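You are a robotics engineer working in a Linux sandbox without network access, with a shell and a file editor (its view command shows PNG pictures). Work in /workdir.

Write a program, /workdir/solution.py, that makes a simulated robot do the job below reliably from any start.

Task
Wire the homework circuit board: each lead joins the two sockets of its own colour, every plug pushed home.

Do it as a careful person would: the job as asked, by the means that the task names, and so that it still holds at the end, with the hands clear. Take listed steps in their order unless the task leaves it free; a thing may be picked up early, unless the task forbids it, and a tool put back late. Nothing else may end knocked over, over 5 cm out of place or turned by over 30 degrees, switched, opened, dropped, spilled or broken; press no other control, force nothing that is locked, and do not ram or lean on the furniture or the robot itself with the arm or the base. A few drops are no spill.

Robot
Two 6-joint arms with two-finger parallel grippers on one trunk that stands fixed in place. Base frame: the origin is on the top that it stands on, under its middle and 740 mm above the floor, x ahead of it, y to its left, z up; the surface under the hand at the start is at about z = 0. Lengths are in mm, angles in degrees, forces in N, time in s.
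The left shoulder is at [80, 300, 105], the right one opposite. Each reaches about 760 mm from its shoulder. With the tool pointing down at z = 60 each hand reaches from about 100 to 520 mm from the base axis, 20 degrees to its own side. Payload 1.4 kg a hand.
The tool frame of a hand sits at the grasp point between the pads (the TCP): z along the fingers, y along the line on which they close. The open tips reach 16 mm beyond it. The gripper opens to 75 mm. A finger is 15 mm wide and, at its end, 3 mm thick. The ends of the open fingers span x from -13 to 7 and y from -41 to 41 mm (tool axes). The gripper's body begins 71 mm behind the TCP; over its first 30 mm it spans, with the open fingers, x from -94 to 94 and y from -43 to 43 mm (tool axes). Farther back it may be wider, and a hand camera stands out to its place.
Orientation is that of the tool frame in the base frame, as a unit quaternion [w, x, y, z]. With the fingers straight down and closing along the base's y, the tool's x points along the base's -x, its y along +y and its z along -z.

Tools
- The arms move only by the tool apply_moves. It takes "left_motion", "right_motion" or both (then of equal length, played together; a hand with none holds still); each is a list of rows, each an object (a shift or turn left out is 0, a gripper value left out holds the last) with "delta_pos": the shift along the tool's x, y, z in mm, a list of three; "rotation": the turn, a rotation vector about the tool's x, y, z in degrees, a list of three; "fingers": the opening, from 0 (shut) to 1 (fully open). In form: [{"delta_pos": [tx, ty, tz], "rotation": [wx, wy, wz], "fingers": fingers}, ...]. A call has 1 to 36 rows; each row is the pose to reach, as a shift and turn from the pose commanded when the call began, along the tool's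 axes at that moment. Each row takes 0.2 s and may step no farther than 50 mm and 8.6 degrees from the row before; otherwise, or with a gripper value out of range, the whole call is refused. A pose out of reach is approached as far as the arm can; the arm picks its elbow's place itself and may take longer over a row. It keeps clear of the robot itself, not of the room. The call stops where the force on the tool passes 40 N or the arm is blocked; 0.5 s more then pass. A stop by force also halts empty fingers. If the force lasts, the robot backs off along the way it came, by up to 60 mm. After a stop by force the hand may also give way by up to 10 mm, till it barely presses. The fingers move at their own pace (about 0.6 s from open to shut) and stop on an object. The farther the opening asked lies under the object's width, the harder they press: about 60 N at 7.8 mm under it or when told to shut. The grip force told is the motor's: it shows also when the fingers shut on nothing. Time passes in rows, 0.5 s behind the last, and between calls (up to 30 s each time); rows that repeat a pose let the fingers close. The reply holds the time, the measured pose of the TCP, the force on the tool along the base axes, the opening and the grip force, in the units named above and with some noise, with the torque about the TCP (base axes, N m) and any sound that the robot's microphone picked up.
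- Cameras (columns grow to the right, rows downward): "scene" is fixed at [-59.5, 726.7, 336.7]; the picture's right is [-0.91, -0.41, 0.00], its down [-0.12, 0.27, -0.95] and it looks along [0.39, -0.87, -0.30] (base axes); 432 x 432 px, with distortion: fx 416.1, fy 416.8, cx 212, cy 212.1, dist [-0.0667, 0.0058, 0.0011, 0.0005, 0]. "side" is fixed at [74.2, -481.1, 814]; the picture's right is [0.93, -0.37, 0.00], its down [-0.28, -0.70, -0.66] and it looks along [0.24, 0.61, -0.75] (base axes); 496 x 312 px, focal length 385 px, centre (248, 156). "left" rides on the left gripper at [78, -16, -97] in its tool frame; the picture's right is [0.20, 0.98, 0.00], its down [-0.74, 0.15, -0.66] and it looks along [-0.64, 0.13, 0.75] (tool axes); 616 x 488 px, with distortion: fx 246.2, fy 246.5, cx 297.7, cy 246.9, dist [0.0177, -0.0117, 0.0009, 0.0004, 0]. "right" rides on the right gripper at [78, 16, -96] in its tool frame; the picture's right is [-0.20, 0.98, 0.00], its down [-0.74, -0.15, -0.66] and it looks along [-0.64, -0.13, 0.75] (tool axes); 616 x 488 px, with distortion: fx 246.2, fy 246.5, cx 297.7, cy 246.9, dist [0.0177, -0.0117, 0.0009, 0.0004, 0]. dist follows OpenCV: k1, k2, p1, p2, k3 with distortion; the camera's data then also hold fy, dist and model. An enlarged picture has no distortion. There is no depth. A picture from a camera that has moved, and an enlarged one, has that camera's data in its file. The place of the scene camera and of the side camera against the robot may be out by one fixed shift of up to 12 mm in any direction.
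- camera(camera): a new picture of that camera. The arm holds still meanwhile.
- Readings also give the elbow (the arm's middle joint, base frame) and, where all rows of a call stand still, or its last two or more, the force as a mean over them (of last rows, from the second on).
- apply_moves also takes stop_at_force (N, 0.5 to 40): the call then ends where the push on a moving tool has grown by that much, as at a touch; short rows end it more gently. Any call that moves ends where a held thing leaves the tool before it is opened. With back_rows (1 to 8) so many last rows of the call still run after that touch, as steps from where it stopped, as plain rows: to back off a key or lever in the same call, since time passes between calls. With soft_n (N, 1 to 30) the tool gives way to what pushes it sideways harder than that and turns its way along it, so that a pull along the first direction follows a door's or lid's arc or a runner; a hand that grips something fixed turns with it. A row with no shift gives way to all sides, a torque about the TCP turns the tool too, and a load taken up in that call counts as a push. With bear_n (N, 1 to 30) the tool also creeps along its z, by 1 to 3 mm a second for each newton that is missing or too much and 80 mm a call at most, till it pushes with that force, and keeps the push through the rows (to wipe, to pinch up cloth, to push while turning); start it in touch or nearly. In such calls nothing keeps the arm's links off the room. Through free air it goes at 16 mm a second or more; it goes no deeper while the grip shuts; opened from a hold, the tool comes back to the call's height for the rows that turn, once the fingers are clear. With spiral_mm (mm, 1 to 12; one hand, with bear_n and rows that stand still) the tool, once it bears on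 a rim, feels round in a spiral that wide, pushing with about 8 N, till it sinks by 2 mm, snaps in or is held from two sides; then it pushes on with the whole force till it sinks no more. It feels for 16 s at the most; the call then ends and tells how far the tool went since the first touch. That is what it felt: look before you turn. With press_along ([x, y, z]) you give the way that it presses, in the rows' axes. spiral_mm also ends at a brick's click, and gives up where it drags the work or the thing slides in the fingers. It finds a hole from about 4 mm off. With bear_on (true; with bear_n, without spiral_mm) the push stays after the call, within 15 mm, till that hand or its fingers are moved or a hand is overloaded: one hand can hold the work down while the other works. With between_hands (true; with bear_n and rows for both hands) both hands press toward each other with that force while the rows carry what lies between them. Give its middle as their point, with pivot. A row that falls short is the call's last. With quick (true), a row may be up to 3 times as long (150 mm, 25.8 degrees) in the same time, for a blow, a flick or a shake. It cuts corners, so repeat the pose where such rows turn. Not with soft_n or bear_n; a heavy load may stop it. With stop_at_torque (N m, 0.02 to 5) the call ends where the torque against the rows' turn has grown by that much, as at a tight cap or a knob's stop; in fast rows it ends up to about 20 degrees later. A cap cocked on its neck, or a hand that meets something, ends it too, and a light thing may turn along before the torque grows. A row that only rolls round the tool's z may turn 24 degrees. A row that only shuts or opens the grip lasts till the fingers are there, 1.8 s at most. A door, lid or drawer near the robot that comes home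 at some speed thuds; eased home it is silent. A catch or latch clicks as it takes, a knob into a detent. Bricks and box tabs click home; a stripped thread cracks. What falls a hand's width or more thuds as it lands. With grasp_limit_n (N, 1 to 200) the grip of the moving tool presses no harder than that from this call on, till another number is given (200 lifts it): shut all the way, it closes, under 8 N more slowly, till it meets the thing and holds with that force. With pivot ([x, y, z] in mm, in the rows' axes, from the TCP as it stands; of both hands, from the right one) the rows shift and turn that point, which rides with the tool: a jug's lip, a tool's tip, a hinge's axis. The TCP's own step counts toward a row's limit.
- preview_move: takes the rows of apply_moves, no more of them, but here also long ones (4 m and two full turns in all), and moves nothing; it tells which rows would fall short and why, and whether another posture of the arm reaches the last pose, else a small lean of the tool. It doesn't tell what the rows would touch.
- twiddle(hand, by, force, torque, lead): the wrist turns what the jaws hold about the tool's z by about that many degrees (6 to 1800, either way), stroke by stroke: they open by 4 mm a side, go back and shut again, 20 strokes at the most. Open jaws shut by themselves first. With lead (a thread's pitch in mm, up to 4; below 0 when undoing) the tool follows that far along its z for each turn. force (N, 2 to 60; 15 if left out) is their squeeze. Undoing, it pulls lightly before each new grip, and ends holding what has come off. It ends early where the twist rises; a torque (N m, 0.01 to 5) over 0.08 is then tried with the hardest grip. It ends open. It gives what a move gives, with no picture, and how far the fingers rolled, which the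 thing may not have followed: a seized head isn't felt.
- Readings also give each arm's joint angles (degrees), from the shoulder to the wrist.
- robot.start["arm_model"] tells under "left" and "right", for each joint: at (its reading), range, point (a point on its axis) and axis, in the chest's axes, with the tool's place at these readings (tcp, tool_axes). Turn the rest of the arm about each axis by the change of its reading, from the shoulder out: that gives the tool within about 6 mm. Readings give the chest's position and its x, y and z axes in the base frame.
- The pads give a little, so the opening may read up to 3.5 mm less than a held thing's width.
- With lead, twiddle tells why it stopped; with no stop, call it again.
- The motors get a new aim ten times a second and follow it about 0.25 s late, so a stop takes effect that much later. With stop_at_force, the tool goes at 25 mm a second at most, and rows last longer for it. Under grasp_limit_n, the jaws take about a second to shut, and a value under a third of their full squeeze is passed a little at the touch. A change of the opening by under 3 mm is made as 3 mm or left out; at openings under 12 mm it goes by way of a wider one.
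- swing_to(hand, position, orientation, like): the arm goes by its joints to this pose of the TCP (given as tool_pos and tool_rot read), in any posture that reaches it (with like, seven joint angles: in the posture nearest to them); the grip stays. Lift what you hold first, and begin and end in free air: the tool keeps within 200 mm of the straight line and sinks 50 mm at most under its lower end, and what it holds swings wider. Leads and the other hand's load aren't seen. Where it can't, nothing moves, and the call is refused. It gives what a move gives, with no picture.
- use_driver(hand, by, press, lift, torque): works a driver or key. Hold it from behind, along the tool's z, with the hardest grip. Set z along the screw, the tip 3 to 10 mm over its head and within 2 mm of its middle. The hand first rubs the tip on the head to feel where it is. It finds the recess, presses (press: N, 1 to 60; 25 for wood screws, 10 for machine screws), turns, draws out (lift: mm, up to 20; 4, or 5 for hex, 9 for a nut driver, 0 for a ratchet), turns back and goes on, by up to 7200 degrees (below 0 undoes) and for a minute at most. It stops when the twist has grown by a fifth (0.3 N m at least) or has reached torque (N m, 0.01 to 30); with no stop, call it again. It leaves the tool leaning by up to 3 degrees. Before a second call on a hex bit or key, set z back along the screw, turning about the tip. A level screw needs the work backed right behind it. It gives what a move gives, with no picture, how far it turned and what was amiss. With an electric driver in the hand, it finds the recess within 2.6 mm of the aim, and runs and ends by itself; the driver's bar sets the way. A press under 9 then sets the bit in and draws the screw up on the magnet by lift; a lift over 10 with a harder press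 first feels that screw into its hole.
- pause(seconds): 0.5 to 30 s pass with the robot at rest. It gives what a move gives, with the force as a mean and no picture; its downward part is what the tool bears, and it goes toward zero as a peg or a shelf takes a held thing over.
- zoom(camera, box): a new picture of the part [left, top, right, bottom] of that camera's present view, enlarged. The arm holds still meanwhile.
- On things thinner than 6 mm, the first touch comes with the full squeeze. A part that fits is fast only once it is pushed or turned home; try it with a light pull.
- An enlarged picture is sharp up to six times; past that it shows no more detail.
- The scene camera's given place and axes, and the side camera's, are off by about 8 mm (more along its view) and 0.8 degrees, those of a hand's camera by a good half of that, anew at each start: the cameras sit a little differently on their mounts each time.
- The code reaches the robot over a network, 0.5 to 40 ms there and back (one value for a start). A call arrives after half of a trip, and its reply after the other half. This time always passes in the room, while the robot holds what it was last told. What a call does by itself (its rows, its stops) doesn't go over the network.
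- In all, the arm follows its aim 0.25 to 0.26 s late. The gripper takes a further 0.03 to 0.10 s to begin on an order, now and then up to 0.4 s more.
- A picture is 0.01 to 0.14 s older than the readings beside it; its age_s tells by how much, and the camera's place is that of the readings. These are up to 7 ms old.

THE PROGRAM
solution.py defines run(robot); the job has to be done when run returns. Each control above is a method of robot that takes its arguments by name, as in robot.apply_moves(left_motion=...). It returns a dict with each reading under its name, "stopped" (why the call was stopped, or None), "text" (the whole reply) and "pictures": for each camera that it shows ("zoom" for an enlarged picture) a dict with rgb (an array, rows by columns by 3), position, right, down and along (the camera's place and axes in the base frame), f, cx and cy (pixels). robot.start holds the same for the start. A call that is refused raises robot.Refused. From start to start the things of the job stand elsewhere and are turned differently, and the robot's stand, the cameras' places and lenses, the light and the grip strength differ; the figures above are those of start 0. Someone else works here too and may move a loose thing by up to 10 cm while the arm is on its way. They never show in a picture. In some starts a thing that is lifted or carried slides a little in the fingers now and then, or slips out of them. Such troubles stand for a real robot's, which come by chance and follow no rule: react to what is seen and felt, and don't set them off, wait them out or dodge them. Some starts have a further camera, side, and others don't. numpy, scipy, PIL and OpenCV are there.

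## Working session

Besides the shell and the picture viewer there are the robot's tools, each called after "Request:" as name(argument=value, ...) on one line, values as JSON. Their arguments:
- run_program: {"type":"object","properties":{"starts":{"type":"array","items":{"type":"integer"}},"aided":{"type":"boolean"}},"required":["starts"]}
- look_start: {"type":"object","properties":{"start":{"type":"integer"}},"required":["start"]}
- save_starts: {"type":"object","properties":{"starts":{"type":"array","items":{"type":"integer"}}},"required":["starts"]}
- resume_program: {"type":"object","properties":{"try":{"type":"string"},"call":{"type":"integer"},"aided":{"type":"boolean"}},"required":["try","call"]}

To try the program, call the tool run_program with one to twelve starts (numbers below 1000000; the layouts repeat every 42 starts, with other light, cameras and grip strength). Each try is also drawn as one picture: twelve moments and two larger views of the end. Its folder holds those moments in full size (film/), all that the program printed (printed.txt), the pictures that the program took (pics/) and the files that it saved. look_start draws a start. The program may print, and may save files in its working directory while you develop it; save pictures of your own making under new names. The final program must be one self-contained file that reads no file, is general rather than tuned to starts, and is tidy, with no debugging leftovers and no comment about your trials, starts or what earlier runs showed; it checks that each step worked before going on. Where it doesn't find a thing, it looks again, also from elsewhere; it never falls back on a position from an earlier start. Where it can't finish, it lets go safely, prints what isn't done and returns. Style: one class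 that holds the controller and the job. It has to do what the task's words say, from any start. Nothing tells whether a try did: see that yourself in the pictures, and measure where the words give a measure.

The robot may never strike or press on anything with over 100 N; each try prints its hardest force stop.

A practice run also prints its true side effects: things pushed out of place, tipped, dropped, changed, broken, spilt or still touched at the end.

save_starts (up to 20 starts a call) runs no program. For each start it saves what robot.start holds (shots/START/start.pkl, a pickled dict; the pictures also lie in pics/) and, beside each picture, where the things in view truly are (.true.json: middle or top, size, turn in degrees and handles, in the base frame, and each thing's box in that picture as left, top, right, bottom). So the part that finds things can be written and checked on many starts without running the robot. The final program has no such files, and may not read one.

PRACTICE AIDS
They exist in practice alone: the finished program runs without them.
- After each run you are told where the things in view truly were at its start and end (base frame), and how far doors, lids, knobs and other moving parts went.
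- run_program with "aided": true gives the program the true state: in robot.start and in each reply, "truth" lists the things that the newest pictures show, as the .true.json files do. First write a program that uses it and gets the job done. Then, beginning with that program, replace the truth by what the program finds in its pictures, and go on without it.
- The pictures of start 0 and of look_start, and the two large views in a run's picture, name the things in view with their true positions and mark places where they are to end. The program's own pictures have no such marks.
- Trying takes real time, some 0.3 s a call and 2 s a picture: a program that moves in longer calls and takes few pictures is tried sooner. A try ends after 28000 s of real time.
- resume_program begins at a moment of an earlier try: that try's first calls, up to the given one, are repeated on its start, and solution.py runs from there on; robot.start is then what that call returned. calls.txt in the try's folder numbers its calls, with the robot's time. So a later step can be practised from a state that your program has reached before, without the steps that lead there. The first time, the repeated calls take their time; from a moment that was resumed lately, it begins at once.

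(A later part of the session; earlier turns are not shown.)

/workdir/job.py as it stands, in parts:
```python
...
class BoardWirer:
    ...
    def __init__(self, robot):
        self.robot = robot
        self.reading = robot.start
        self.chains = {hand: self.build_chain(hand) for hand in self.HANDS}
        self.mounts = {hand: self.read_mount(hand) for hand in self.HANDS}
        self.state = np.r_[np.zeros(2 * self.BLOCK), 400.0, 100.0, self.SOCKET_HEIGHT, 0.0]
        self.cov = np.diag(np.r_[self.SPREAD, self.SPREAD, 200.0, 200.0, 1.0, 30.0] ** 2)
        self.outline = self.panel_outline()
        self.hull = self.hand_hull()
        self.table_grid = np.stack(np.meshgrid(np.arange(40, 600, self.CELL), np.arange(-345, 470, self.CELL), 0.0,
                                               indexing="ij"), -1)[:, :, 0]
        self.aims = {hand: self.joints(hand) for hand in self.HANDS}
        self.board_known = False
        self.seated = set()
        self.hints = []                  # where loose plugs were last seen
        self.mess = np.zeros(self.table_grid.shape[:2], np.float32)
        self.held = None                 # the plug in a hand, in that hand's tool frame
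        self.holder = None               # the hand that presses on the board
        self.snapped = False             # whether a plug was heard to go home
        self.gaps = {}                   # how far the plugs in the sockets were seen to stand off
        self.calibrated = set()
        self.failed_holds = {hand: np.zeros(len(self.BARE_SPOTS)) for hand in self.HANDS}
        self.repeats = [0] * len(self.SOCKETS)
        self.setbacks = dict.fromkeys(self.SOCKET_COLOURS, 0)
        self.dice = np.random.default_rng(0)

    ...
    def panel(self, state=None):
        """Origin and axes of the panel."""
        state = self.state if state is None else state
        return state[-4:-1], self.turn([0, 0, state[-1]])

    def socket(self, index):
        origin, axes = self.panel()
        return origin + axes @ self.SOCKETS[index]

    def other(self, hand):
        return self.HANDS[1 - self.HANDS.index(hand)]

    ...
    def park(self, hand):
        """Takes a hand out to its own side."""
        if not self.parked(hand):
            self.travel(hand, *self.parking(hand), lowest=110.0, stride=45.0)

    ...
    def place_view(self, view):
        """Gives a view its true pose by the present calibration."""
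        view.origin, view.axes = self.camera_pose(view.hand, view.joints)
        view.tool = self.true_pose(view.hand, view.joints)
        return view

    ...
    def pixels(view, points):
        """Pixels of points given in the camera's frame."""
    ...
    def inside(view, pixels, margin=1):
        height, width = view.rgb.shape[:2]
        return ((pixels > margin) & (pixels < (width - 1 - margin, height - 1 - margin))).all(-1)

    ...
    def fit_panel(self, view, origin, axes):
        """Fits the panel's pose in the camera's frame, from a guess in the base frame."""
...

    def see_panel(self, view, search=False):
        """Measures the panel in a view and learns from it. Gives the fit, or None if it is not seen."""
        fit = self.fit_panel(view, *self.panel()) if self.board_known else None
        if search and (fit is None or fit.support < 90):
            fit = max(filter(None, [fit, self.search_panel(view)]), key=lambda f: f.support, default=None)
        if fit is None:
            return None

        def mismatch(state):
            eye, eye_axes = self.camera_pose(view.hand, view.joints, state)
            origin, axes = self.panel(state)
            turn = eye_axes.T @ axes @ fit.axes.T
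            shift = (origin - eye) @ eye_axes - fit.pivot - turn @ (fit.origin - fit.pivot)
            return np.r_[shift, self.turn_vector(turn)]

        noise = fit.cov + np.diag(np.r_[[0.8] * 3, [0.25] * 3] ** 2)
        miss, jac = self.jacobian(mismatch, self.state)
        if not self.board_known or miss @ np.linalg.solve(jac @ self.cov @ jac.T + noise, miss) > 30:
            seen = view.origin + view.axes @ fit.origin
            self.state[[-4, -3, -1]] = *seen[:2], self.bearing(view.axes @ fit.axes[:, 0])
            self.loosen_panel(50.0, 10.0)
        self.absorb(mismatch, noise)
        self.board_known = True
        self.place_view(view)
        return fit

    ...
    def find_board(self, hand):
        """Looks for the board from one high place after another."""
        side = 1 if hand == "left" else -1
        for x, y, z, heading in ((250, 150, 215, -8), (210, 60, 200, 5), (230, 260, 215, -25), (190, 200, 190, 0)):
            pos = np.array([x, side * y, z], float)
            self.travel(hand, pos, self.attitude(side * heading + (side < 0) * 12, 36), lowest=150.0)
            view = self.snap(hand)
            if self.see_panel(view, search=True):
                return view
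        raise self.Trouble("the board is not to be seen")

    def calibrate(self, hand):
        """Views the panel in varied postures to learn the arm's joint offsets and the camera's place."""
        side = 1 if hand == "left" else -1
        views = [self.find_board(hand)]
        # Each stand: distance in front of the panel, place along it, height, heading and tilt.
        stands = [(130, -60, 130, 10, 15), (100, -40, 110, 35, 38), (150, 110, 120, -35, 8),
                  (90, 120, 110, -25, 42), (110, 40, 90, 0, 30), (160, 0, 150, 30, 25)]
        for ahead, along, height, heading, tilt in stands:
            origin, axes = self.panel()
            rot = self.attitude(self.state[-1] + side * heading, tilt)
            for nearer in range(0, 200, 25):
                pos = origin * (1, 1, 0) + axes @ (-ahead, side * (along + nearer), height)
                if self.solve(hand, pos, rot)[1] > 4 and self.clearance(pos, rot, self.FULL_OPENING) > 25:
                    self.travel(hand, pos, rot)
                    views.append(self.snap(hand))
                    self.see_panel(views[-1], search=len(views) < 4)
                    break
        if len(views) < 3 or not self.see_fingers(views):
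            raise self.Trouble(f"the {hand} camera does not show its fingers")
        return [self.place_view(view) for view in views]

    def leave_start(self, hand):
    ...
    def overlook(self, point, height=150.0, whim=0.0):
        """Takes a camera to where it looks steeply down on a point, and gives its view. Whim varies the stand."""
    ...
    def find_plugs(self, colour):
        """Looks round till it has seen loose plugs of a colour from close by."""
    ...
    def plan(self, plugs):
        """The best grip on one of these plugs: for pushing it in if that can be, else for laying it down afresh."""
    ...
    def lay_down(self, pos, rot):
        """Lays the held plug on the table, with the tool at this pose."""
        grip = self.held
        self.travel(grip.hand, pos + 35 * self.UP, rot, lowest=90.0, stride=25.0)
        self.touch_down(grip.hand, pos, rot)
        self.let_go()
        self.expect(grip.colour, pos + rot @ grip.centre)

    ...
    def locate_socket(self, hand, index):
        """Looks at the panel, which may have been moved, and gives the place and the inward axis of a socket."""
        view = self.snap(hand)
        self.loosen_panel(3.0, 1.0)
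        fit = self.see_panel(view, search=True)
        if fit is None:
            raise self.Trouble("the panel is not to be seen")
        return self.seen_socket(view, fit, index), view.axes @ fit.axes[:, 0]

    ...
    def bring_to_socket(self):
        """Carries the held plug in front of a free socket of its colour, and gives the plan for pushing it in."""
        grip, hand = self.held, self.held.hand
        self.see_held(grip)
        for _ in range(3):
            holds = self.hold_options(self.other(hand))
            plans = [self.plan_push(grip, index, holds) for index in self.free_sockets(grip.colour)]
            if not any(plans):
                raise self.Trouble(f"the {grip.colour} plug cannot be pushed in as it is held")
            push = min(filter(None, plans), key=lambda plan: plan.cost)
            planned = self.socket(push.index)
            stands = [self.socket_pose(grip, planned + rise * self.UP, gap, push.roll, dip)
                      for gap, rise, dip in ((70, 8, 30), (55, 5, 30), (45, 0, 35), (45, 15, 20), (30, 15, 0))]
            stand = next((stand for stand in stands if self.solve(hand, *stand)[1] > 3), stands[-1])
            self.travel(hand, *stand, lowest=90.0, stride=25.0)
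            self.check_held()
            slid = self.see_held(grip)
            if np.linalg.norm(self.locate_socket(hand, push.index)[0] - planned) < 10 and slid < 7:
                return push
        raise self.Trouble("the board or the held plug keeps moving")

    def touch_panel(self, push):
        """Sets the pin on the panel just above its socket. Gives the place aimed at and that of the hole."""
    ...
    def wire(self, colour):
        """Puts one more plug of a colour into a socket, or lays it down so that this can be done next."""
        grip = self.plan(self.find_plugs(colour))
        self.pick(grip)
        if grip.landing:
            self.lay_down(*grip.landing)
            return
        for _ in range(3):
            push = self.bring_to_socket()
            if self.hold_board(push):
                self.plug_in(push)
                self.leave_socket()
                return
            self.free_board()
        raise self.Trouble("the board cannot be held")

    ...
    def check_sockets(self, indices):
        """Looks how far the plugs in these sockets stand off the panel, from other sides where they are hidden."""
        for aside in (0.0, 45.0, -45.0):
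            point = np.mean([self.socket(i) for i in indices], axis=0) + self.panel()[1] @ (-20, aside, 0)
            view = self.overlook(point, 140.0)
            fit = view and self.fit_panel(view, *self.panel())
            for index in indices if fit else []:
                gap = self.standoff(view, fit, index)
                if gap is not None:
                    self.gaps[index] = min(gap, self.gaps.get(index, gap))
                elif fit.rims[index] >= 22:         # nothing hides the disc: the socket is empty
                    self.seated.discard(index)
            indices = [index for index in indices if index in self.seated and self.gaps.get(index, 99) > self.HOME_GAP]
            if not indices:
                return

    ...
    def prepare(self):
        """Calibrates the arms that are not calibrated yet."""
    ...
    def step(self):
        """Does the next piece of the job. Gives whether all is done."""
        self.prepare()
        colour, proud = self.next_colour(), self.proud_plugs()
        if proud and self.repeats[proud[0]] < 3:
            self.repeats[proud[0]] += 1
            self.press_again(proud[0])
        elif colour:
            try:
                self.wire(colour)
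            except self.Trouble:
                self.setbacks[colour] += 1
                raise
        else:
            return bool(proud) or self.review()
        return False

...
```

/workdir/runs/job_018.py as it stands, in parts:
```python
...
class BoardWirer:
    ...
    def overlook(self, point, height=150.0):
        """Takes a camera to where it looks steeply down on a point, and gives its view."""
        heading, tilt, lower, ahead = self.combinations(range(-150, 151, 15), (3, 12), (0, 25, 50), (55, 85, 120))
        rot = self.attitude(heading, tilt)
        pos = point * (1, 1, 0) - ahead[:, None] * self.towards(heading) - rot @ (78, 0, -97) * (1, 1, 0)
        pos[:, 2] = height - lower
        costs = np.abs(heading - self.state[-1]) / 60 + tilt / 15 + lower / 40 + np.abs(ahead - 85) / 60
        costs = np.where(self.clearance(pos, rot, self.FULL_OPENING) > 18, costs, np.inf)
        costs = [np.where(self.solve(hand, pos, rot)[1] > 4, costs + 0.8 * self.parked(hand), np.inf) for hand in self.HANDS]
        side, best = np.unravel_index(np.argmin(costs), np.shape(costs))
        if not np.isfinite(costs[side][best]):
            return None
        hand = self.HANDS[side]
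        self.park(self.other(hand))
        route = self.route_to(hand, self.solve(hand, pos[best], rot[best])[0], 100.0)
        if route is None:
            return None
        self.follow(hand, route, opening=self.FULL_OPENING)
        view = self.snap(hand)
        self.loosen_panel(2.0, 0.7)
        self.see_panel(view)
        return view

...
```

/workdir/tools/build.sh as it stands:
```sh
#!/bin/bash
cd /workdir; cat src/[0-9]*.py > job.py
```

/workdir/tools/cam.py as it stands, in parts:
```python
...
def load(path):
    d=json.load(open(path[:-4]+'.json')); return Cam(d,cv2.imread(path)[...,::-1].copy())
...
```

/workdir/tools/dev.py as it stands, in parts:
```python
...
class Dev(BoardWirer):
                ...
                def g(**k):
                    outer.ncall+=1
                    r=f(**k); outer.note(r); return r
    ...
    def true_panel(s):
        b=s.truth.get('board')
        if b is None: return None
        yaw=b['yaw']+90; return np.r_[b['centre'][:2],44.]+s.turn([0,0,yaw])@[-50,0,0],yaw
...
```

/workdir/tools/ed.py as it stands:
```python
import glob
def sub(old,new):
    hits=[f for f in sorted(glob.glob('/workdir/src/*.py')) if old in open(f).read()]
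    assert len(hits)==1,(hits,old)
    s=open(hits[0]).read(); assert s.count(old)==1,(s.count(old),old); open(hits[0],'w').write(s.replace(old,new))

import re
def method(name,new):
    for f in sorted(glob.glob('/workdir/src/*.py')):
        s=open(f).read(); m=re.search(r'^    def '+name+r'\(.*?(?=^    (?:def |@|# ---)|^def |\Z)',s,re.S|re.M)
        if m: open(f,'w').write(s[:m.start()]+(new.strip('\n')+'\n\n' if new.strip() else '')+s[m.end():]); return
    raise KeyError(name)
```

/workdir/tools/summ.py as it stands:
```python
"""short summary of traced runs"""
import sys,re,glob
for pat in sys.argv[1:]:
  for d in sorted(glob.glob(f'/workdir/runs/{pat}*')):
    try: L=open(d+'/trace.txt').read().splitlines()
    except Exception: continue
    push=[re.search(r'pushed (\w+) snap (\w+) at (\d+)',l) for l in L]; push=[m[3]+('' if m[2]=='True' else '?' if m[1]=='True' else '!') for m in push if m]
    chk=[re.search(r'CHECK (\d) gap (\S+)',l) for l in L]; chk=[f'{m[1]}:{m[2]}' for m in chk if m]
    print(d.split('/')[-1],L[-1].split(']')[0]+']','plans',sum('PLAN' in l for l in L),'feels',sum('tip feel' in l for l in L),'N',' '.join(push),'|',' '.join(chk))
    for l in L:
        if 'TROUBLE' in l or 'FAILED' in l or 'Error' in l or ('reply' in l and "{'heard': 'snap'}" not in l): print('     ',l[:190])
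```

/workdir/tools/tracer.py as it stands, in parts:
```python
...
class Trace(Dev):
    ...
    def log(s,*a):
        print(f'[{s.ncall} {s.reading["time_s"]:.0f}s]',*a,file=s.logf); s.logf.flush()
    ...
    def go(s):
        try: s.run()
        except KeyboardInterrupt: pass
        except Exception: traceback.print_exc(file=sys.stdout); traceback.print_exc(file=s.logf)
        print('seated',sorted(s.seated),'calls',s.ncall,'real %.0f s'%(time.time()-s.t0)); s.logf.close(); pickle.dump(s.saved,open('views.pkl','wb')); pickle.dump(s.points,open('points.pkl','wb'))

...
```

```bash
cd /workdir && python - <<'E'
import sys; sys.path.insert(0,'tools')
from ed import *
sub("""        origin, axes = self.panel()
        local = (origin + self.SOCKETS @ axes.T - view.origin) @ view.axes
        in_view = self.inside(view, self.pixels(view, local), 30) & (local[:, 2] > 50)
        self.see_panel(view, search=(origin - view.origin) @ axes[:, 0] > 60 and in_view.sum() > 4)
""","""        self.see_panel(view)
""")
sub("""    def see_panel(self, view, search=False):""","""    def see_panel(self, view):""")
sub("""        if search and (fit is None or fit.support < 90):""","""        if fit is None or fit.support < 90:""")
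sub("""key=lambda f: f.support, default=None)
        if fit is None:
            return None
""","""key=lambda f: f.support, default=None)
        self.panel_seen = fit is not None
        if fit is None:
            return None
""")
sub("if self.see_panel(view, search=True):","if self.see_panel(view):")
sub("self.see_panel(views[-1], search=len(views) < 4)","self.see_panel(views[-1])")
sub("fit = self.see_panel(view, search=True)","fit = self.see_panel(view)")
sub("""        return [self.place_view(view) for view in views]
""","")
sub("""        self.board_known = False
""","""        self.board_known = False
        self.panel_seen = False          # whether the latest look for the panel showed it
""")
sub("""    def calibrate(self, hand):""",'''    def confirm_board(self):
        """Seeks the board afresh if the latest look did not show it."""
        if not self.panel_seen:
            hand = min(self.HANDS, key=self.parked)
            self.park(self.other(hand))
            self.find_board(hand)

    def calibrate(self, hand):''')
sub("""        grip = self.plan(self.find_plugs(colour))
""","""        plugs = self.find_plugs(colour)
        self.confirm_board()
        grip = self.plan(plugs)
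""")
sub("""        self.prepare()
        colour, proud""","""        self.prepare()
        self.confirm_board()
        colour, proud""")
sub("""            view = self.overlook(point, 140.0)
            fit = view and self.fit_panel(view, *self.panel())
""","""            view = self.overlook(point, 140.0)
            fit = view and self.fit_panel(view, *self.panel())
            if not fit:
                self.confirm_board()
""")
sub("""        grip, hand = self.held, self.held.hand
        for _ in range(3):
            place, hole = self.touch_panel(push)""","""        grip = self.held
        for _ in range(2):
            place, hole = self.touch_panel(push)""")
E
bash tools/build.sh; grep -n "search=" job.py tools/*.py
cat > solution.py <<'E'
import sys; sys.path.insert(0,'/workdir/tools')
from tracer import *
def which(robot):
    for n in range(30):
        if pickle.load(open(f'/workdir/shots/{n}/start.pkl','rb'))['left_tool_pos']==robot.start['left_tool_pos']: return n
    return min(range(30),key=lambda n: sum(np.abs(np.array(pickle.load(open(f'/workdir/shots/{n}/start.pkl','rb'))[k])-robot.start[k]).sum() for k in ('left_tool_pos','right_tool_pos')))
class X(Trace):
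    limit=3; patience=8; looks=0; done=False; pushes=0
    def jolt(s,dx,dy,yaw):
        s.state[[-4,-3,-1]]+=dx,dy,yaw; s.log('JOLT',dx,dy,yaw); s.done=True
    def see_panel(s,v):
        s.looks+=1
        if s.n==22 and s.looks==2: s.jolt(12,-12,3)
        if s.n==23 and s.looks==3: s.jolt(-60,70,12)
        if s.n==24 and s.looks==9: s.jolt(-20,25,-5)
        return super().see_panel(v)
    def calibrate(s,h):
        super().calibrate(h); s.log('calibrated',h,s.state[-4:],s.true_panel())
    def pick(s,g):
        super().pick(g)
        if s.n==25 and not s.done and not g.landing: s.jolt(-70,70,10)
        if s.n==26 and not s.done and not g.landing and len(s.seated)==1: s.jolt(0,-95,-8)
    def hold_board(s,p):
        if s.n==27 and not s.done: s.jolt(-20,-60,6)
        return super().hold_board(p)
    def push_home(s,p,h):
        s.pushes+=1
        if s.n in (28,29) and s.pushes in (1,4):
            s.PUSH_FORCES=(4.0 if s.n==28 else 6.5,); super().push_home(p,h); del s.PUSH_FORCES; return True
        return super().push_home(p,h)
def run(robot):
    w=X(robot); w.n=which(robot); print('experiment',w.n); w.go()
E
```

```text
tools/fingerfit.py:10:    for k,v in enumerate(vs): w.place_view(v); w.see_panel(v,search=k<3)
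```

Request:
run_program(starts=[22,23,24,25,26,27,28,29], aided=true)

```text
start 22: the program ran to its end; ended at 480 s after 295 calls; force stops 0; side effects: none; picture: runs/026_start22/film.png
truly, at the start (base frame, mm): yellow test lead middle [203.0, 133.0, 5.0]; yellow banana plug middle [150.0, 252.0, 6.0], turned 10.0 degrees; yellow banana plug middle [190.0, 259.0, 6.0], turned 11.0 degrees; blue test lead middle [245.0, 86.0, 4.0]; blue banana plug middle [223.0, 212.0, 6.0], turned 0.0 degrees; blue banana plug middle [263.0, 212.0, 6.0], turned 0.0 degrees; red test lead middle [278.0, -160.0, 5.0]; red banana plug middle [163.0, -186.0, 6.0], turned 94.0 degrees; red banana plug middle [161.0, -146.0, 6.0], turned 93.0 degrees; black test lead middle [365.0, 133.0, 3.0]; black banana plug middle [305.0, 238.0, 6.0], turned 22.0 degrees; black banana plug middle [342.0, 253.0, 6.0], turned 22.0 degrees; homework circuit board middle [445.0, 163.0, 63.0], turned -86.0 degrees; yellow fish t-shirt middle [426.0, 628.0, 32.0], its own corners (two of the hem, then the upper outer ends) [[408.0, 619.0, 21.0], [429.0, 613.0, 1.0], [445.0, 688.0, 1.0], [450.0, 523.0, 8.0]], the middle of its top edge [488.0, 624.0, 1.0], 19% lying open
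truly, at the end (base frame, mm): yellow test lead middle [202.0, 132.0, 5.0]; yellow banana plug middle [151.0, 252.0, 6.0], turned 6.0 degrees; yellow banana plug middle [190.0, 259.0, 6.0], turned 11.0 degrees; blue test lead middle [245.0, 86.0, 4.0]; blue banana plug middle [223.0, 212.0, 6.0], turned 0.0 degrees; blue banana plug middle [263.0, 212.0, 6.0], turned 0.0 degrees; red test lead middle [295.0, 102.0, 10.0]; red banana plug middle [242.0, -91.0, 6.0], turned -33.0 degrees; red banana plug middle [381.0, 221.0, 47.0], turned -87.0 degrees; black test lead middle [375.0, 58.0, 19.0]; black banana plug middle [393.0, 16.0, 47.0], turned -88.0 degrees; black banana plug middle [383.0, 180.0, 47.0], turned 100.0 degrees; homework circuit board middle [445.0, 163.0, 63.0], turned -87.0 degrees; yellow fish t-shirt middle [426.0, 628.0, 32.0], its own corners (two of the hem, then the upper outer ends) [[408.0, 619.0, 21.0], [429.0, 613.0, 1.0], [445.0, 688.0, 1.0], [450.0, 523.0, 8.0]], the middle of its top edge [488.0, 624.0, 1.0], 19% lying open
experiment 22
the black plug is not where it was seen
the black plug is not where it was seen
the fingers did not close on the red plug alone
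seated [2, 3, 7] calls 295 real 668 s

start 23: the program ran to its end; ended at 513 s after 298 calls; force stops 0; side effects: none; picture: runs/026_start23/film.png
truly, at the start (base frame, mm): yellow test lead middle [218.0, -15.0, 6.0]; yellow banana plug middle [203.0, 112.0, 6.0], turned 0.0 degrees; yellow banana plug middle [243.0, 112.0, 6.0], turned 0.0 degrees; blue test lead middle [287.0, -14.0, 5.0]; blue banana plug middle [271.0, 112.0, 6.0], turned 0.0 degrees; blue banana plug middle [311.0, 112.0, 6.0], turned 0.0 degrees; red test lead middle [358.0, -309.0, 5.0]; red banana plug middle [240.0, -309.0, 6.0], turned 81.0 degrees; red banana plug middle [247.0, -269.0, 6.0], turned 80.0 degrees; black test lead middle [359.0, -33.0, 3.0]; black banana plug middle [341.0, 85.0, 6.0], turned 2.0 degrees; black banana plug middle [382.0, 86.0, 6.0], turned 2.0 degrees; homework circuit board middle [461.0, 68.0, 62.0], turned -89.0 degrees; yellow fish t-shirt middle [476.0, 528.0, 32.0], its own corners (two of the hem, then the upper outer ends) [[458.0, 519.0, 21.0], [479.0, 513.0, 1.0], [495.0, 588.0, 1.0], [500.0, 423.0, 8.0]], the middle of its top edge [538.0, 524.0, 1.0], 19% lying open
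truly, at the end (base frame, mm): yellow test lead middle [218.0, -15.0, 5.0]; yellow banana plug middle [202.0, 112.0, 6.0], turned 0.0 degrees; yellow banana plug middle [245.0, 112.0, 6.0], turned 0.0 degrees; blue test lead middle [284.0, -14.0, 3.0]; blue banana plug middle [271.0, 112.0, 7.0], turned 2.0 degrees; blue banana plug middle [313.0, 113.0, 7.0], turned -2.0 degrees; red test lead middle [339.0, 71.0, 26.0]; red banana plug middle [401.0, 47.0, 45.0], turned -89.0 degrees; red banana plug middle [400.0, 129.0, 45.0], turned -89.0 degrees; black test lead middle [285.0, 60.0, 13.0]; black banana plug middle [400.0, 88.0, 45.0], turned -87.0 degrees; black banana plug middle [387.0, 90.0, 6.0], turned -52.0 degrees; homework circuit board middle [461.0, 68.0, 62.0], turned -89.0 degrees
experiment 23
the black plug is not where it was seen
the black plug is not where it was seen
the black plug is not where it was seen
the fingers did not close on the red plug alone
seated [2, 3, 4] calls 298 real 685 s

start 24: the program ran to its end; ended at 303 s after 191 calls; force stops 0; side effects: none; picture: runs/026_start24/film.png
truly, at the start (base frame, mm): yellow test lead middle [168.0, 85.0, 6.0]; yellow banana plug middle [153.0, 212.0, 6.0], turned 0.0 degrees; yellow banana plug middle [193.0, 212.0, 6.0], turned 0.0 degrees; blue test lead middle [237.0, 86.0, 4.0]; blue banana plug middle [221.0, 212.0, 6.0], turned 0.0 degrees; blue banana plug middle [263.0, 212.0, 6.0], turned 0.0 degrees; red test lead middle [341.0, -76.0, 5.0]; red banana plug middle [232.0, -120.0, 6.0], turned 102.0 degrees; red banana plug middle [224.0, -80.0, 6.0], turned 102.0 degrees; black test lead middle [300.0, 104.0, 4.0]; black banana plug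 middle [293.0, 223.0, 6.0], turned -3.0 degrees; black banana plug middle [333.0, 221.0, 6.0], turned -3.0 degrees; homework circuit board middle [416.0, 149.0, 62.0], turned -91.0 degrees; yellow fish t-shirt middle [426.0, 628.0, 32.0], its own corners (two of the hem, then the upper outer ends) [[408.0, 619.0, 21.0], [429.0, 613.0, 1.0], [445.0, 688.0, 1.0], [450.0, 523.0, 8.0]], the middle of its top edge [488.0, 624.0, 1.0], 19% lying open
truly, at the end (base frame, mm): yellow test lead middle [167.0, 85.0, 6.0]; yellow banana plug middle [153.0, 212.0, 6.0], turned 0.0 degrees; yellow banana plug middle [193.0, 212.0, 6.0], turned 0.0 degrees; blue test lead middle [234.0, 87.0, 5.0]; blue banana plug middle [220.0, 212.0, 6.0], turned 0.0 degrees; blue banana plug middle [261.0, 212.0, 6.0], turned 1.0 degrees; red test lead middle [292.0, 95.0, 32.0]; red banana plug middle [224.0, -77.0, 6.0], turned 167.0 degrees; red banana plug middle [357.0, 211.0, 45.0], turned -91.0 degrees; black test lead middle [267.0, 82.0, 26.0]; black banana plug middle [354.0, 6.0, 45.0], turned -90.0 degrees; black banana plug middle [356.0, 170.0, 45.0], turned -89.0 degrees; homework circuit board middle [416.0, 149.0, 62.0], turned -91.0 degrees; yellow fish t-shirt middle [426.0, 628.0, 32.0], its own corners (two of the hem, then the upper outer ends) [[408.0, 619.0, 21.0], [429.0, 613.0, 1.0], [445.0, 688.0, 1.0], [450.0, 523.0, 8.0]], the middle of its top edge [488.0, 624.0, 1.0], 19% lying open
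experiment 24
seated [2, 3, 7] calls 191 real 433 s

start 25: the program ran to its end; ended at 482 s after 289 calls; force stops 0; side effects: none; picture: runs/026_start25/film.png
truly, at the start (base frame, mm): yellow test lead middle [168.0, 35.0, 6.0]; yellow banana plug middle [153.0, 162.0, 6.0], turned 0.0 degrees; yellow banana plug middle [193.0, 162.0, 6.0], turned 0.0 degrees; blue test lead middle [237.0, 36.0, 4.0]; blue banana plug middle [221.0, 162.0, 6.0], turned 0.0 degrees; blue banana plug middle [262.0, 162.0, 6.0], turned 0.0 degrees; red test lead middle [254.0, -244.0, 5.0]; red banana plug middle [137.0, -242.0, 6.0], turned 80.0 degrees; red banana plug middle [144.0, -203.0, 6.0], turned 80.0 degrees; black test lead middle [303.0, 44.0, 4.0]; black banana plug middle [290.0, 162.0, 6.0], turned 0.0 degrees; black banana plug middle [331.0, 162.0, 6.0], turned 0.0 degrees; homework circuit board middle [458.0, 49.0, 62.0], turned -107.0 degrees; yellow fish t-shirt middle [426.0, 578.0, 32.0], its own corners (two of the hem, then the upper outer ends) [[408.0, 569.0, 21.0], [429.0, 563.0, 1.0], [445.0, 638.0, 1.0], [450.0, 473.0, 8.0]], the middle of its top edge [488.0, 574.0, 1.0], 19% lying open
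truly, at the end (base frame, mm): yellow test lead middle [168.0, 35.0, 7.0]; yellow banana plug middle [153.0, 162.0, 6.0], turned 0.0 degrees; yellow banana plug middle [193.0, 162.0, 6.0], turned 0.0 degrees; blue test lead middle [229.0, 39.0, 4.0]; blue banana plug middle [220.0, 162.0, 6.0], turned 0.0 degrees; blue banana plug middle [252.0, 168.0, 6.0], turned -3.0 degrees; red test lead middle [273.0, 53.0, 20.0]; red banana plug middle [232.0, -124.0, 6.0], turned -15.0 degrees; red banana plug middle [419.0, 126.0, 45.0], turned -107.0 degrees; black test lead middle [291.0, 13.0, 35.0]; black banana plug middle [407.0, 87.0, 45.0], turned -108.0 degrees; black banana plug middle [358.0, -70.0, 45.0], turned -108.0 degrees; homework circuit board middle [458.0, 49.0, 62.0], turned -107.0 degrees
experiment 25
the red plug did not go into its socket
seated [2, 3, 7] calls 289 real 759 s

start 26: the program ran to its end; ended at 357 s after 236 calls; force stops 0; side effects: none; picture: runs/026_start26/film.png
truly, at the start (base frame, mm): yellow test lead middle [118.0, -15.0, 6.0]; yellow banana plug middle [103.0, 112.0, 6.0], turned 0.0 degrees; yellow banana plug middle [143.0, 112.0, 6.0], turned 0.0 degrees; blue test lead middle [187.0, -14.0, 5.0]; blue banana plug middle [171.0, 112.0, 6.0], turned 0.0 degrees; blue banana plug middle [211.0, 112.0, 6.0], turned 0.0 degrees; red test lead middle [291.0, -214.0, 5.0]; red banana plug middle [180.0, -254.0, 6.0], turned 100.0 degrees; red banana plug middle [174.0, -214.0, 6.0], turned 100.0 degrees; black test lead middle [292.0, 11.0, 3.0]; black banana plug middle [248.0, 122.0, 6.0], turned 15.0 degrees; black banana plug middle [288.0, 132.0, 6.0], turned 15.0 degrees; yellow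 fish t-shirt middle [376.0, 528.0, 32.0], its own corners (two of the hem, then the upper outer ends) [[358.0, 519.0, 21.0], [379.0, 513.0, 1.0], [395.0, 588.0, 1.0], [400.0, 423.0, 8.0]], the middle of its top edge [438.0, 524.0, 1.0], 19% lying open; homework circuit board middle [413.0, 41.0, 62.0], turned -76.0 degrees; pin tin middle [150.0, -290.0, -192.0], turned 4.0 degrees; notions tray middle [150.0, -290.0, -200.0], turned 0.0 degrees
truly, at the end (base frame, mm): yellow test lead middle [118.0, -15.0, 6.0]; yellow banana plug middle [103.0, 112.0, 6.0], turned 0.0 degrees; yellow banana plug middle [143.0, 112.0, 6.0], turned 0.0 degrees; blue test lead middle [187.0, -14.0, 5.0]; blue banana plug middle [171.0, 112.0, 6.0], turned 0.0 degrees; blue banana plug middle [211.0, 112.0, 6.0], turned 0.0 degrees; red test lead middle [262.0, -36.0, 15.0]; red banana plug middle [193.0, -224.0, 6.0], turned 178.0 degrees; red banana plug middle [340.0, 87.0, 45.0], turned -77.0 degrees; black test lead middle [293.0, -57.0, 23.0]; black banana plug middle [388.0, -113.0, 45.0], turned -76.0 degrees; black banana plug middle [350.0, 47.0, 45.0], turned -76.0 degrees; homework circuit board middle [413.0, 41.0, 62.0], turned -76.0 degrees; pin tin middle [150.0, -290.0, -192.0], turned 4.0 degrees; notions tray middle [150.0, -290.0, -200.0], turned 0.0 degrees
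experiment 26
seated [2, 3, 7] calls 236 real 519 s

start 27: the program ran to its end; ended at 380 s after 243 calls; force stops 0; side effects: none; picture: runs/026_start27/film.png
truly, at the start (base frame, mm): yellow test lead middle [174.0, 194.0, 6.0]; yellow banana plug middle [215.0, 315.0, 6.0], turned -25.0 degrees; yellow banana plug middle [251.0, 298.0, 6.0], turned -25.0 degrees; blue test lead middle [285.0, 88.0, 4.0]; blue banana plug middle [267.0, 215.0, 6.0], turned -1.0 degrees; blue banana plug middle [309.0, 214.0, 6.0], turned -1.0 degrees; red test lead middle [334.0, -236.0, 5.0]; red banana plug middle [220.0, -211.0, 6.0], turned 69.0 degrees; red banana plug middle [235.0, -174.0, 6.0], turned 68.0 degrees; black test lead middle [351.0, 152.0, 5.0]; black banana plug middle [346.0, 272.0, 6.0], turned -5.0 degrees; black banana plug middle [386.0, 268.0, 6.0], turned -4.0 degrees; homework circuit board middle [467.0, 176.0, 62.0], turned -92.0 degrees; yellow fish t-shirt middle [476.0, 628.0, 32.0], its own corners (two of the hem, then the upper outer ends) [[458.0, 619.0, 21.0], [479.0, 613.0, 1.0], [495.0, 688.0, 1.0], [500.0, 523.0, 8.0]], the middle of its top edge [538.0, 624.0, 1.0], 19% lying open
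truly, at the end (base frame, mm): yellow test lead middle [172.0, 192.0, 6.0]; yellow banana plug middle [213.0, 316.0, 6.0], turned -23.0 degrees; yellow banana plug middle [248.0, 292.0, 6.0], turned -25.0 degrees; blue test lead middle [344.0, 100.0, 6.0]; blue banana plug middle [262.0, 213.0, 6.0], turned 21.0 degrees; blue banana plug middle [319.0, 210.0, 6.0], turned 40.0 degrees; red test lead middle [351.0, 63.0, 15.0]; red banana plug middle [270.0, -108.0, 6.0], turned 163.0 degrees; red banana plug middle [407.0, 157.0, 45.0], turned -92.0 degrees; black test lead middle [372.0, 101.0, 22.0]; black banana plug middle [408.0, 198.0, 45.0], turned -91.0 degrees; black banana plug middle [402.0, 34.0, 45.0], turned -91.0 degrees; homework circuit board middle [467.0, 176.0, 62.0], turned -92.0 degrees
experiment 27
seated [3, 4, 7] calls 243 real 554 s

start 28: the program ran to its end; ended at 424 s after 281 calls; force stops 0; side effects: none; picture: runs/026_start28/film.png
truly, at the start (base frame, mm): yellow test lead middle [167.0, 85.0, 6.0]; yellow banana plug middle [153.0, 212.0, 6.0], turned 0.0 degrees; yellow banana plug middle [193.0, 212.0, 6.0], turned 0.0 degrees; blue test lead middle [302.0, 167.0, 3.0]; blue banana plug middle [259.0, 287.0, 6.0], turned 12.0 degrees; blue banana plug middle [298.0, 295.0, 6.0], turned 12.0 degrees; red test lead middle [262.0, -222.0, 5.0]; red banana plug middle [146.0, -206.0, 6.0], turned 73.0 degrees; red banana plug middle [158.0, -167.0, 6.0], turned 73.0 degrees; black test lead middle [284.0, 79.0, 4.0]; black banana plug middle [290.0, 197.0, 6.0], turned -7.0 degrees; black banana plug middle [332.0, 191.0, 6.0], turned -6.0 degrees; homework circuit board middle [467.0, 117.0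, 62.0], turned -93.0 degrees; yellow fish t-shirt middle [426.0, 628.0, 32.0], its own corners (two of the hem, then the upper outer ends) [[408.0, 619.0, 21.0], [429.0, 613.0, 1.0], [445.0, 688.0, 1.0], [450.0, 523.0, 8.0]], the middle of its top edge [488.0, 624.0, 1.0], 19% lying open
truly, at the end (base frame, mm): yellow test lead middle [167.0, 85.0, 6.0]; yellow banana plug middle [152.0, 212.0, 6.0], turned 0.0 degrees; yellow banana plug middle [193.0, 212.0, 6.0], turned 0.0 degrees; blue test lead middle [316.0, 150.0, 3.0]; blue banana plug middle [259.0, 291.0, 6.0], turned 11.0 degrees; blue banana plug middle [360.0, 248.0, 6.0], turned -162.0 degrees; red test lead middle [272.0, 89.0, 11.0]; red banana plug middle [234.0, -98.0, 6.0], turned -12.0 degrees; red banana plug middle [406.0, 182.0, 45.0], turned -94.0 degrees; black test lead middle [307.0, 65.0, 29.0]; black banana plug middle [399.0, -23.0, 45.0], turned -93.0 degrees; black banana plug middle [408.0, 141.0, 45.0], turned -7.0 degrees; homework circuit board middle [467.0, 117.0, 62.0], turned -93.0 degrees
experiment 28
seated [2, 3, 7] calls 281 real 651 s

start 29: the program ran to its end; ended at 411 s after 253 calls; force stops 0; side effects: none; picture: runs/026_start29/film.png
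truly, at the start (base frame, mm): yellow test lead middle [180.0, 125.0, 6.0]; yellow banana plug middle [152.0, 252.0, 6.0], turned 1.0 degrees; yellow banana plug middle [193.0, 252.0, 6.0], turned 2.0 degrees; blue test lead middle [220.0, 169.0, 6.0]; blue banana plug middle [243.0, 295.0, 6.0], turned -21.0 degrees; blue banana plug middle [282.0, 280.0, 6.0], turned -20.0 degrees; red test lead middle [297.0, -194.0, 5.0]; red banana plug middle [181.0, -182.0, 6.0], turned 75.0 degrees; red banana plug middle [191.0, -143.0, 6.0], turned 75.0 degrees; black test lead middle [302.0, 94.0, 3.0]; black banana plug middle [289.0, 212.0, 6.0], turned 0.0 degrees; black banana plug middle [330.0, 212.0, 6.0], turned 0.0 degrees; homework circuit board middle [423.0, 100.0, 62.0], turned -84.0 degrees; yellow fish t-shirt middle [426.0, 628.0, 32.0], its own corners (two of the hem, then the upper outer ends) [[408.0, 619.0, 21.0], [429.0, 613.0, 1.0], [445.0, 688.0, 1.0], [450.0, 523.0, 8.0]], the middle of its top edge [488.0, 624.0, 1.0], 19% lying open
truly, at the end (base frame, mm): yellow test lead middle [180.0, 125.0, 6.0]; yellow banana plug middle [152.0, 252.0, 6.0], turned 1.0 degrees; yellow banana plug middle [193.0, 252.0, 6.0], turned 2.0 degrees; blue test lead middle [220.0, 169.0, 6.0]; blue banana plug middle [243.0, 295.0, 6.0], turned -21.0 degrees; blue banana plug middle [282.0, 280.0, 6.0], turned -20.0 degrees; red test lead middle [258.0, 61.0, 21.0]; red banana plug middle [357.0, 155.0, 45.0], turned -84.0 degrees; red banana plug middle [144.0, -83.0, 6.0], turned 146.0 degrees; black test lead middle [289.0, 4.0, 32.0]; black banana plug middle [374.0, -49.0, 45.0], turned -87.0 degrees; black banana plug middle [361.0, 114.0, 45.0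], turned -82.0 degrees; homework circuit board middle [423.0, 100.0, 62.0], turned -84.0 degrees
experiment 29
seated [2, 3, 7] calls 253 real 567 s
```

```bash
cd /workdir && python tools/summ.py 026 | cut -c1-200; grep -H "calibrated\|JOLT" runs/026_start2[2-7]/trace.txt | cut -c1-170; grep -h "CHECK\|pushed" runs/026_start2[89]/trace.txt | cut -c1-150; grep -h "PLAN\|TROUBLE\|inspect black" runs/026_start2[23]/trace.txt | cut -c1-190
```

```text
026_start22 [295 480s] plans 9 feels 6 N 9 13 9 | 7:-0.8 3:-0.8 2:-0.8
      [107 169s] TROUBLE the black plug is not where it was seen
      [113 182s] TROUBLE the black plug is not where it was seen
      [234 380s] TROUBLE the fingers did not close on the red plug alone
026_start23 [298 512s] plans 9 feels 6 N 13 9 13 | 3:-0.8 2:-1.0 4:-1.0
      [100 179s] TROUBLE the black plug is not where it was seen
      [107 197s] TROUBLE the black plug is not where it was seen
      [115 218s] TROUBLE the black plug is not where it was seen
      [160 286s] TROUBLE the fingers did not close on the red plug alone
026_start24 [191 303s] plans 3 feels 3 N 13 13 9 | 7:-1.0 3:-0.8 2:-0.2
026_start25 [289 482s] plans 5 feels 15 N 13 13 9 | 7:-1.0 3:-0.5 2:-0.5
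      [232 395s] TROUBLE the red plug did not go into its socket
026_start26 [236 357s] plans 4 feels 4 N 9 13 13 | 7:-1.0 3:-0.8 2:-0.8
026_start27 [243 380s] plans 5 feels 3 N 13 9 9 | 3:-0.5 7:-0.2 4:-0.5
      [47 73s]   holding [  16.8 -210.1   89.7] F [-0.4, -0.2, 2.1] turn [ 0.4 -0.   0.5] FAILED HOLD
026_start28 [281 424s] plans 4 feels 4 N 4? 13 13 4? | 3:4.5 3:4.5 3:4.2 3:-0.8 7:-0.8 2:3.2 2:3.2 2:3.2
026_start29 [253 411s] plans 5 feels 4 N 6? 17 17 | 7:2.8 3:-0.2 2:-0.8
runs/026_start22/trace.txt:[9 14s] JOLT 12 -12 3
runs/026_start22/trace.txt:[17 28s] calibrated right [398.5 161.5  45.    3.9] (array([395.1, 159.5,  44. ]), 4.0)
runs/026_start22/trace.txt:[32 52s] calibrated left [399.3 160.   45.5   3.9] (array([395.1, 159.5,  44. ]), 4.0)
runs/026_start23/trace.txt:[11 17s] JOLT -60 70 12
runs/026_start23/trace.txt:[19 29s] calibrated right [408.6  66.3  44.5   2.4] (array([411. ,  67.1,  44. ]), 1.0)
runs/026_start23/trace.txt:[34 56s] calibrated left [410.5  65.8  43.3   2.2] (array([411. ,  67.1,  44. ]), 1.0)
runs/026_start24/trace.txt:[15 21s] calibrated right [369.9 150.6  44.1  -0.9] (array([366. , 149.9,  44. ]), -1.0)
runs/026_start24/trace.txt:[24 38s] JOLT -20 25 -5
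runs/026_start24/trace.txt:[30 48s] calibrated left [368.6 149.3  44.2  -0.8] (array([366. , 149.9,  44. ]), -1.0)
runs/026_start25/trace.txt:[15 22s] calibrated right [417.   62.7  44.5 -18.1] (array([410.2,  63.6,  44. ]), -17.0)
runs/026_start25/trace.txt:[30 47s] calibrated left [412.3  61.8  44.6 -17.4] (array([410.2,  63.6,  44. ]), -17.0)
runs/026_start25/trace.txt:[45 72s] JOLT -70 70 10
runs/026_start26/trace.txt:[19 27s] calibrated right [368.1  30.1  44.3  13.5] (array([364.5,  28.9,  44. ]), 14.0)
runs/026_start26/trace.txt:[32 50s] calibrated left [367.4  29.3  44.3  13.7] (array([364.5,  28.9,  44. ]), 14.0)
runs/026_start26/trace.txt:[106 158s] JOLT 0 -95 -8
runs/026_start27/trace.txt:[13 19s] calibrated right [413.7 178.6  44.   -1.3] (array([417. , 177.7,  44. ]), -2.0)
runs/026_start27/trace.txt:[28 45s] calibrated left [420.1 176.9  44.1  -2.1] (array([417. , 177.7,  44. ]), -2.0)
runs/026_start27/trace.txt:[45 68s] JOLT -20 -60 6
[79 115s]    pushed True snap False at 4 N
[91 138s] CHECK 3 gap 4.5 fit 195 rim 19 true gap 6.1 board [417.1 119.6] -3.0
[94 140s] CHECK 3 gap 4.5 fit 184 rim 20 true gap 6.1 board [417.1 119.6] -3.0
[97 143s] CHECK 3 gap 4.2 fit 172 rim 20 true gap 6.1 board [417.1 119.6] -3.0
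[121 180s]    pushed True snap True at 13 N
[131 197s] CHECK 3 gap -0.8 fit 178 rim 20 true gap 0.2 board [417.1 119.6] -3.0
[175 266s]    pushed True snap True at 13 N
[185 280s] CHECK 7 gap -0.8 fit 167 rim 20 true gap 0.6 board [417.1 119.6] -3.0
[265 404s]    pushed True snap False at 4 N
[275 420s] CHECK 2 gap 3.2 fit 165 rim 20 true gap 4.3 board [417.1 119.6] -3.0
[278 422s] CHECK 2 gap 3.2 fit 151 rim 20 true gap 4.3 board [417.1 119.6] -3.0
[281 424s] CHECK 2 gap 3.2 fit 183 rim 19 true gap 4.3 board [417.1 119.6] -3.0
[79 122s]    pushed True snap False at 6 N
[89 136s] CHECK 7 gap 2.8 fit 172 rim 20 true gap 3.3 board [373.3  94.8] 6.0
[153 242s]    pushed True snap True at 17 N
[164 264s] CHECK 3 gap -0.2 fit 157 rim 20 true gap 0.2 board [373.3  94.8] 6.0
[243 396s]    pushed True snap True at 17 N
[253 411s] CHECK 2 gap -0.8 fit 148 rim 18 true gap -0.1 board [373.3  94.8] 6.0
[35 55s]   inspect black [308. 235.] -> [308.3 235.    6. ] 111 score 1.18 lead 0.80 sup 0.90 true [306.5 234.3   6. ] 112 tilt 90
[36 55s]   inspect black [345. 249.] -> [344.7 249.5   6.1] 113 score 1.11 lead 0.81 sup 0.87 true [343.5 249.3   6. ] 112 tilt 90
[37 55s] PLAN black [308. 235.] left flip 180.0 skew 0.0 roll 0.0 tilt 2.0 ahead 3.0 open 25.0 cost 2.7 land (array([183., 118.,  16.]), 122)
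[39 65s]   inspect black [308. 235.] -> [308.1 234.2   5.4] 112 score 1.15 lead 0.65 sup 0.97 true [306.5 234.3   6. ] 112 tilt 90
[55 83s]   inspect black [186. 119.] -> [187.  118.7   5.8] 139 score 1.20 lead 0.91 sup 0.74 true [181.9 121.3   6. ] 137 tilt 89
[55 83s] PLAN black [187. 119.] right flip 0.0 skew 0.0 roll 0.0 tilt 35.0 ahead 11.2 open 25.0 cost 0.0 land None
[59 96s]   inspect black [187. 119.] -> [182.6 123.9   5.8] 139 score 1.08 lead 0.53 sup 0.81 true [181.9 121.3   6. ] 137 tilt 89
[105 162s]   inspect black [347. 251.] -> [346.8 251.2   5.6] 111 score 1.22 lead 0.91 sup 1.00 true [342.6 256.7   6. ] -69 tilt 90
[105 162s] PLAN black [347. 251.] left flip 180.0 skew 0.0 roll 0.0 tilt 40.0 ahead 11.2 open 19.0 cost 5.2 land (array([323., 161.,  16.]), 98)
[107 169s]   inspect black [347. 251.] -> None true [342.6 256.7   6. ] -69 tilt 90
[107 169s] TROUBLE the black plug is not where it was seen
[111 174s]   inspect black [347. 250.] -> [346.7 251.    5.6] 111 score 1.22 lead 0.92 sup 1.00 true [342.6 256.7   6. ] -69 tilt 90
[111 174s] PLAN black [347. 251.] left flip 180.0 skew 0.0 roll 0.0 tilt 40.0 ahead 11.2 open 19.0 cost 5.3 land (array([323., 161.,  16.]), 98)
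[113 182s]   inspect black [347. 251.] -> None true [342.6 256.7   6. ] -69 tilt 90
[113 182s] TROUBLE the black plug is not where it was seen
[116 186s]   inspect black [347. 250.] -> [347.2 250.7   5.6] 111 score 1.22 lead 0.89 sup 1.00 true [342.6 256.7   6. ] -69 tilt 90
[116 186s] PLAN black [347. 251.] left flip 180.0 skew 0.0 roll 20.0 tilt 12.0 ahead 5.5 open 19.0 cost 4.3 land (array([324., 120.,  17.]), 98)
[118 194s]   inspect black [347. 251.] -> [347.3 249.6   5.5] 113 score 1.15 lead 0.63 sup 1.00 true [342.6 256.7   6. ] -69 tilt 90
[134 213s]   inspect black [325. 115.] -> None true [297.  133.1   6. ] 104 tilt 90
[135 213s]   inspect black [300. 132.] -> [300.3 132.7   5.7] 104 score 1.23 lead 0.89 sup 1.00 true [297.  133.1   6. ] 104 tilt 90
[135 213s] PLAN black [300. 133.] right flip 0.0 skew 0.0 roll 0.0 tilt 40.0 ahead 13.2 open 25.0 cost 0.8 land None
[139 226s]   inspect black [300. 133.] -> [297.9 136.3   5.8] 104 score 1.09 lead 0.41 sup 0.94 true [297.  133.1   6. ] 104 tilt 90
[199 325s] PLAN red [ 172. -146.] right flip 180.0 skew 0.0 roll 0.0 tilt 2.0 ahead 3.0 open 25.0 cost 2.0 land (array([184., -98.,  16.]), 251)
[218 354s] PLAN red [ 179. -186.] left flip 0.0 skew 0.0 roll 0.0 tilt 35.0 ahead 11.2 open 25.0 cost 0.0 land None
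[234 380s] TROUBLE the fingers did not close on the red plug alone
[242 395s] PLAN red [ 173. -102.] left flip 0.0 skew 0.0 roll 0.0 tilt 35.0 ahead 11.2 open 25.0 cost 0.1 land None
[37 59s]   inspect black [343.  76.] -> [341.8  76.4   5.8] 93 score 1.11 lead 0.49 sup 0.97 true [341.1  81.    6. ] 92 tilt 90
[37 59s] PLAN black [342.  76.] right flip 0.0 skew 0.0 roll 0.0 tilt 35.0 ahead 11.2 open 25.0 cost 0.0 land None
[41 72s]   inspect black [342.  76.] -> [339.   80.6   5.8] 93 score 1.16 lead 0.67 sup 0.97 true [341.1  81.    6. ] 92 tilt 90
[98 173s]   inspect black [383.  76.] -> [381.6  83.    5.9] 44 score 0.84 lead 0.73 sup 0.58 true [381.3  84.1   6. ] 47 tilt 90
[98 173s] PLAN black [382.  83.] left flip 0.0 skew -40.0 roll 0.0 tilt 44.0 ahead 11.2 open 35.0 cost 4.6 land (array([316., 178.,  16.]), 39)
[100 179s]   inspect black [382.  83.] -> None true [381.3  84.1   6. ] 47 tilt 90
[100 179s] TROUBLE the black plug is not where it was seen
[103 182s]   inspect black [382.  83.] -> [382.9  83.6   5.9] 45 score 0.69 lead 0.60 sup 0.48 true [381.3  84.1   6. ] 47 tilt 90
[103 182s] PLAN black [383.  84.] right flip 0.0 skew -40.0 roll 0.0 tilt 44.0 ahead 11.2 open 35.0 cost 5.0 land (array([320., 175.,  16.]), 63)
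[107 197s]   inspect black [383.  84.] -> None true [381.3  84.1   6. ] 47 tilt 90
[107 197s] TROUBLE the black plug is not where it was seen
[112 206s]   inspect black [383.  84.] -> [383.   83.3   5.9] 48 score 0.78 lead 0.60 sup 0.61 true [381.3  84.1   6. ] 47 tilt 90
[112 206s] PLAN black [383.  83.] left flip 180.0 skew -20.0 roll 0.0 tilt -25.0 ahead -1.2 open 27.0 cost 6.5 land (array([324., 219.,  17.]), 62)
[115 218s]   inspect black [383.  83.] -> None true [381.3  84.1   6. ] 47 tilt 90
[115 218s] TROUBLE the black plug is not where it was seen
[125 228s] PLAN red [ 253. -272.] right flip 180.0 skew 0.0 roll 0.0 tilt 2.0 ahead 3.0 open 25.0 cost 2.4 land (array([ 219., -203.,   16.]), 254)
[144 260s] PLAN red [ 216. -207.] left flip 0.0 skew 0.0 roll 0.0 tilt 40.0 ahead 11.2 open 25.0 cost 1.2 land None
[160 286s] TROUBLE the fingers did not close on the red plug alone
[169 296s] PLAN red [ 251. -311.] right flip 180.0 skew 0.0 roll 0.0 tilt 2.0 ahead 3.0 open 25.0 cost 2.2 land (array([ 256., -238.,   16.]), -72)
[189 328s] PLAN red [ 204. -206.] left flip 0.0 skew 0.0 roll 0.0 tilt 35.0 ahead 11.2 open 25.0 cost 0.0 land None
[245 420s] PLAN red [ 272. -178.] left flip 0.0 skew 0.0 roll 0.0 tilt 40.0 ahead 11.2 open 25.0 cost 0.4 land None
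```

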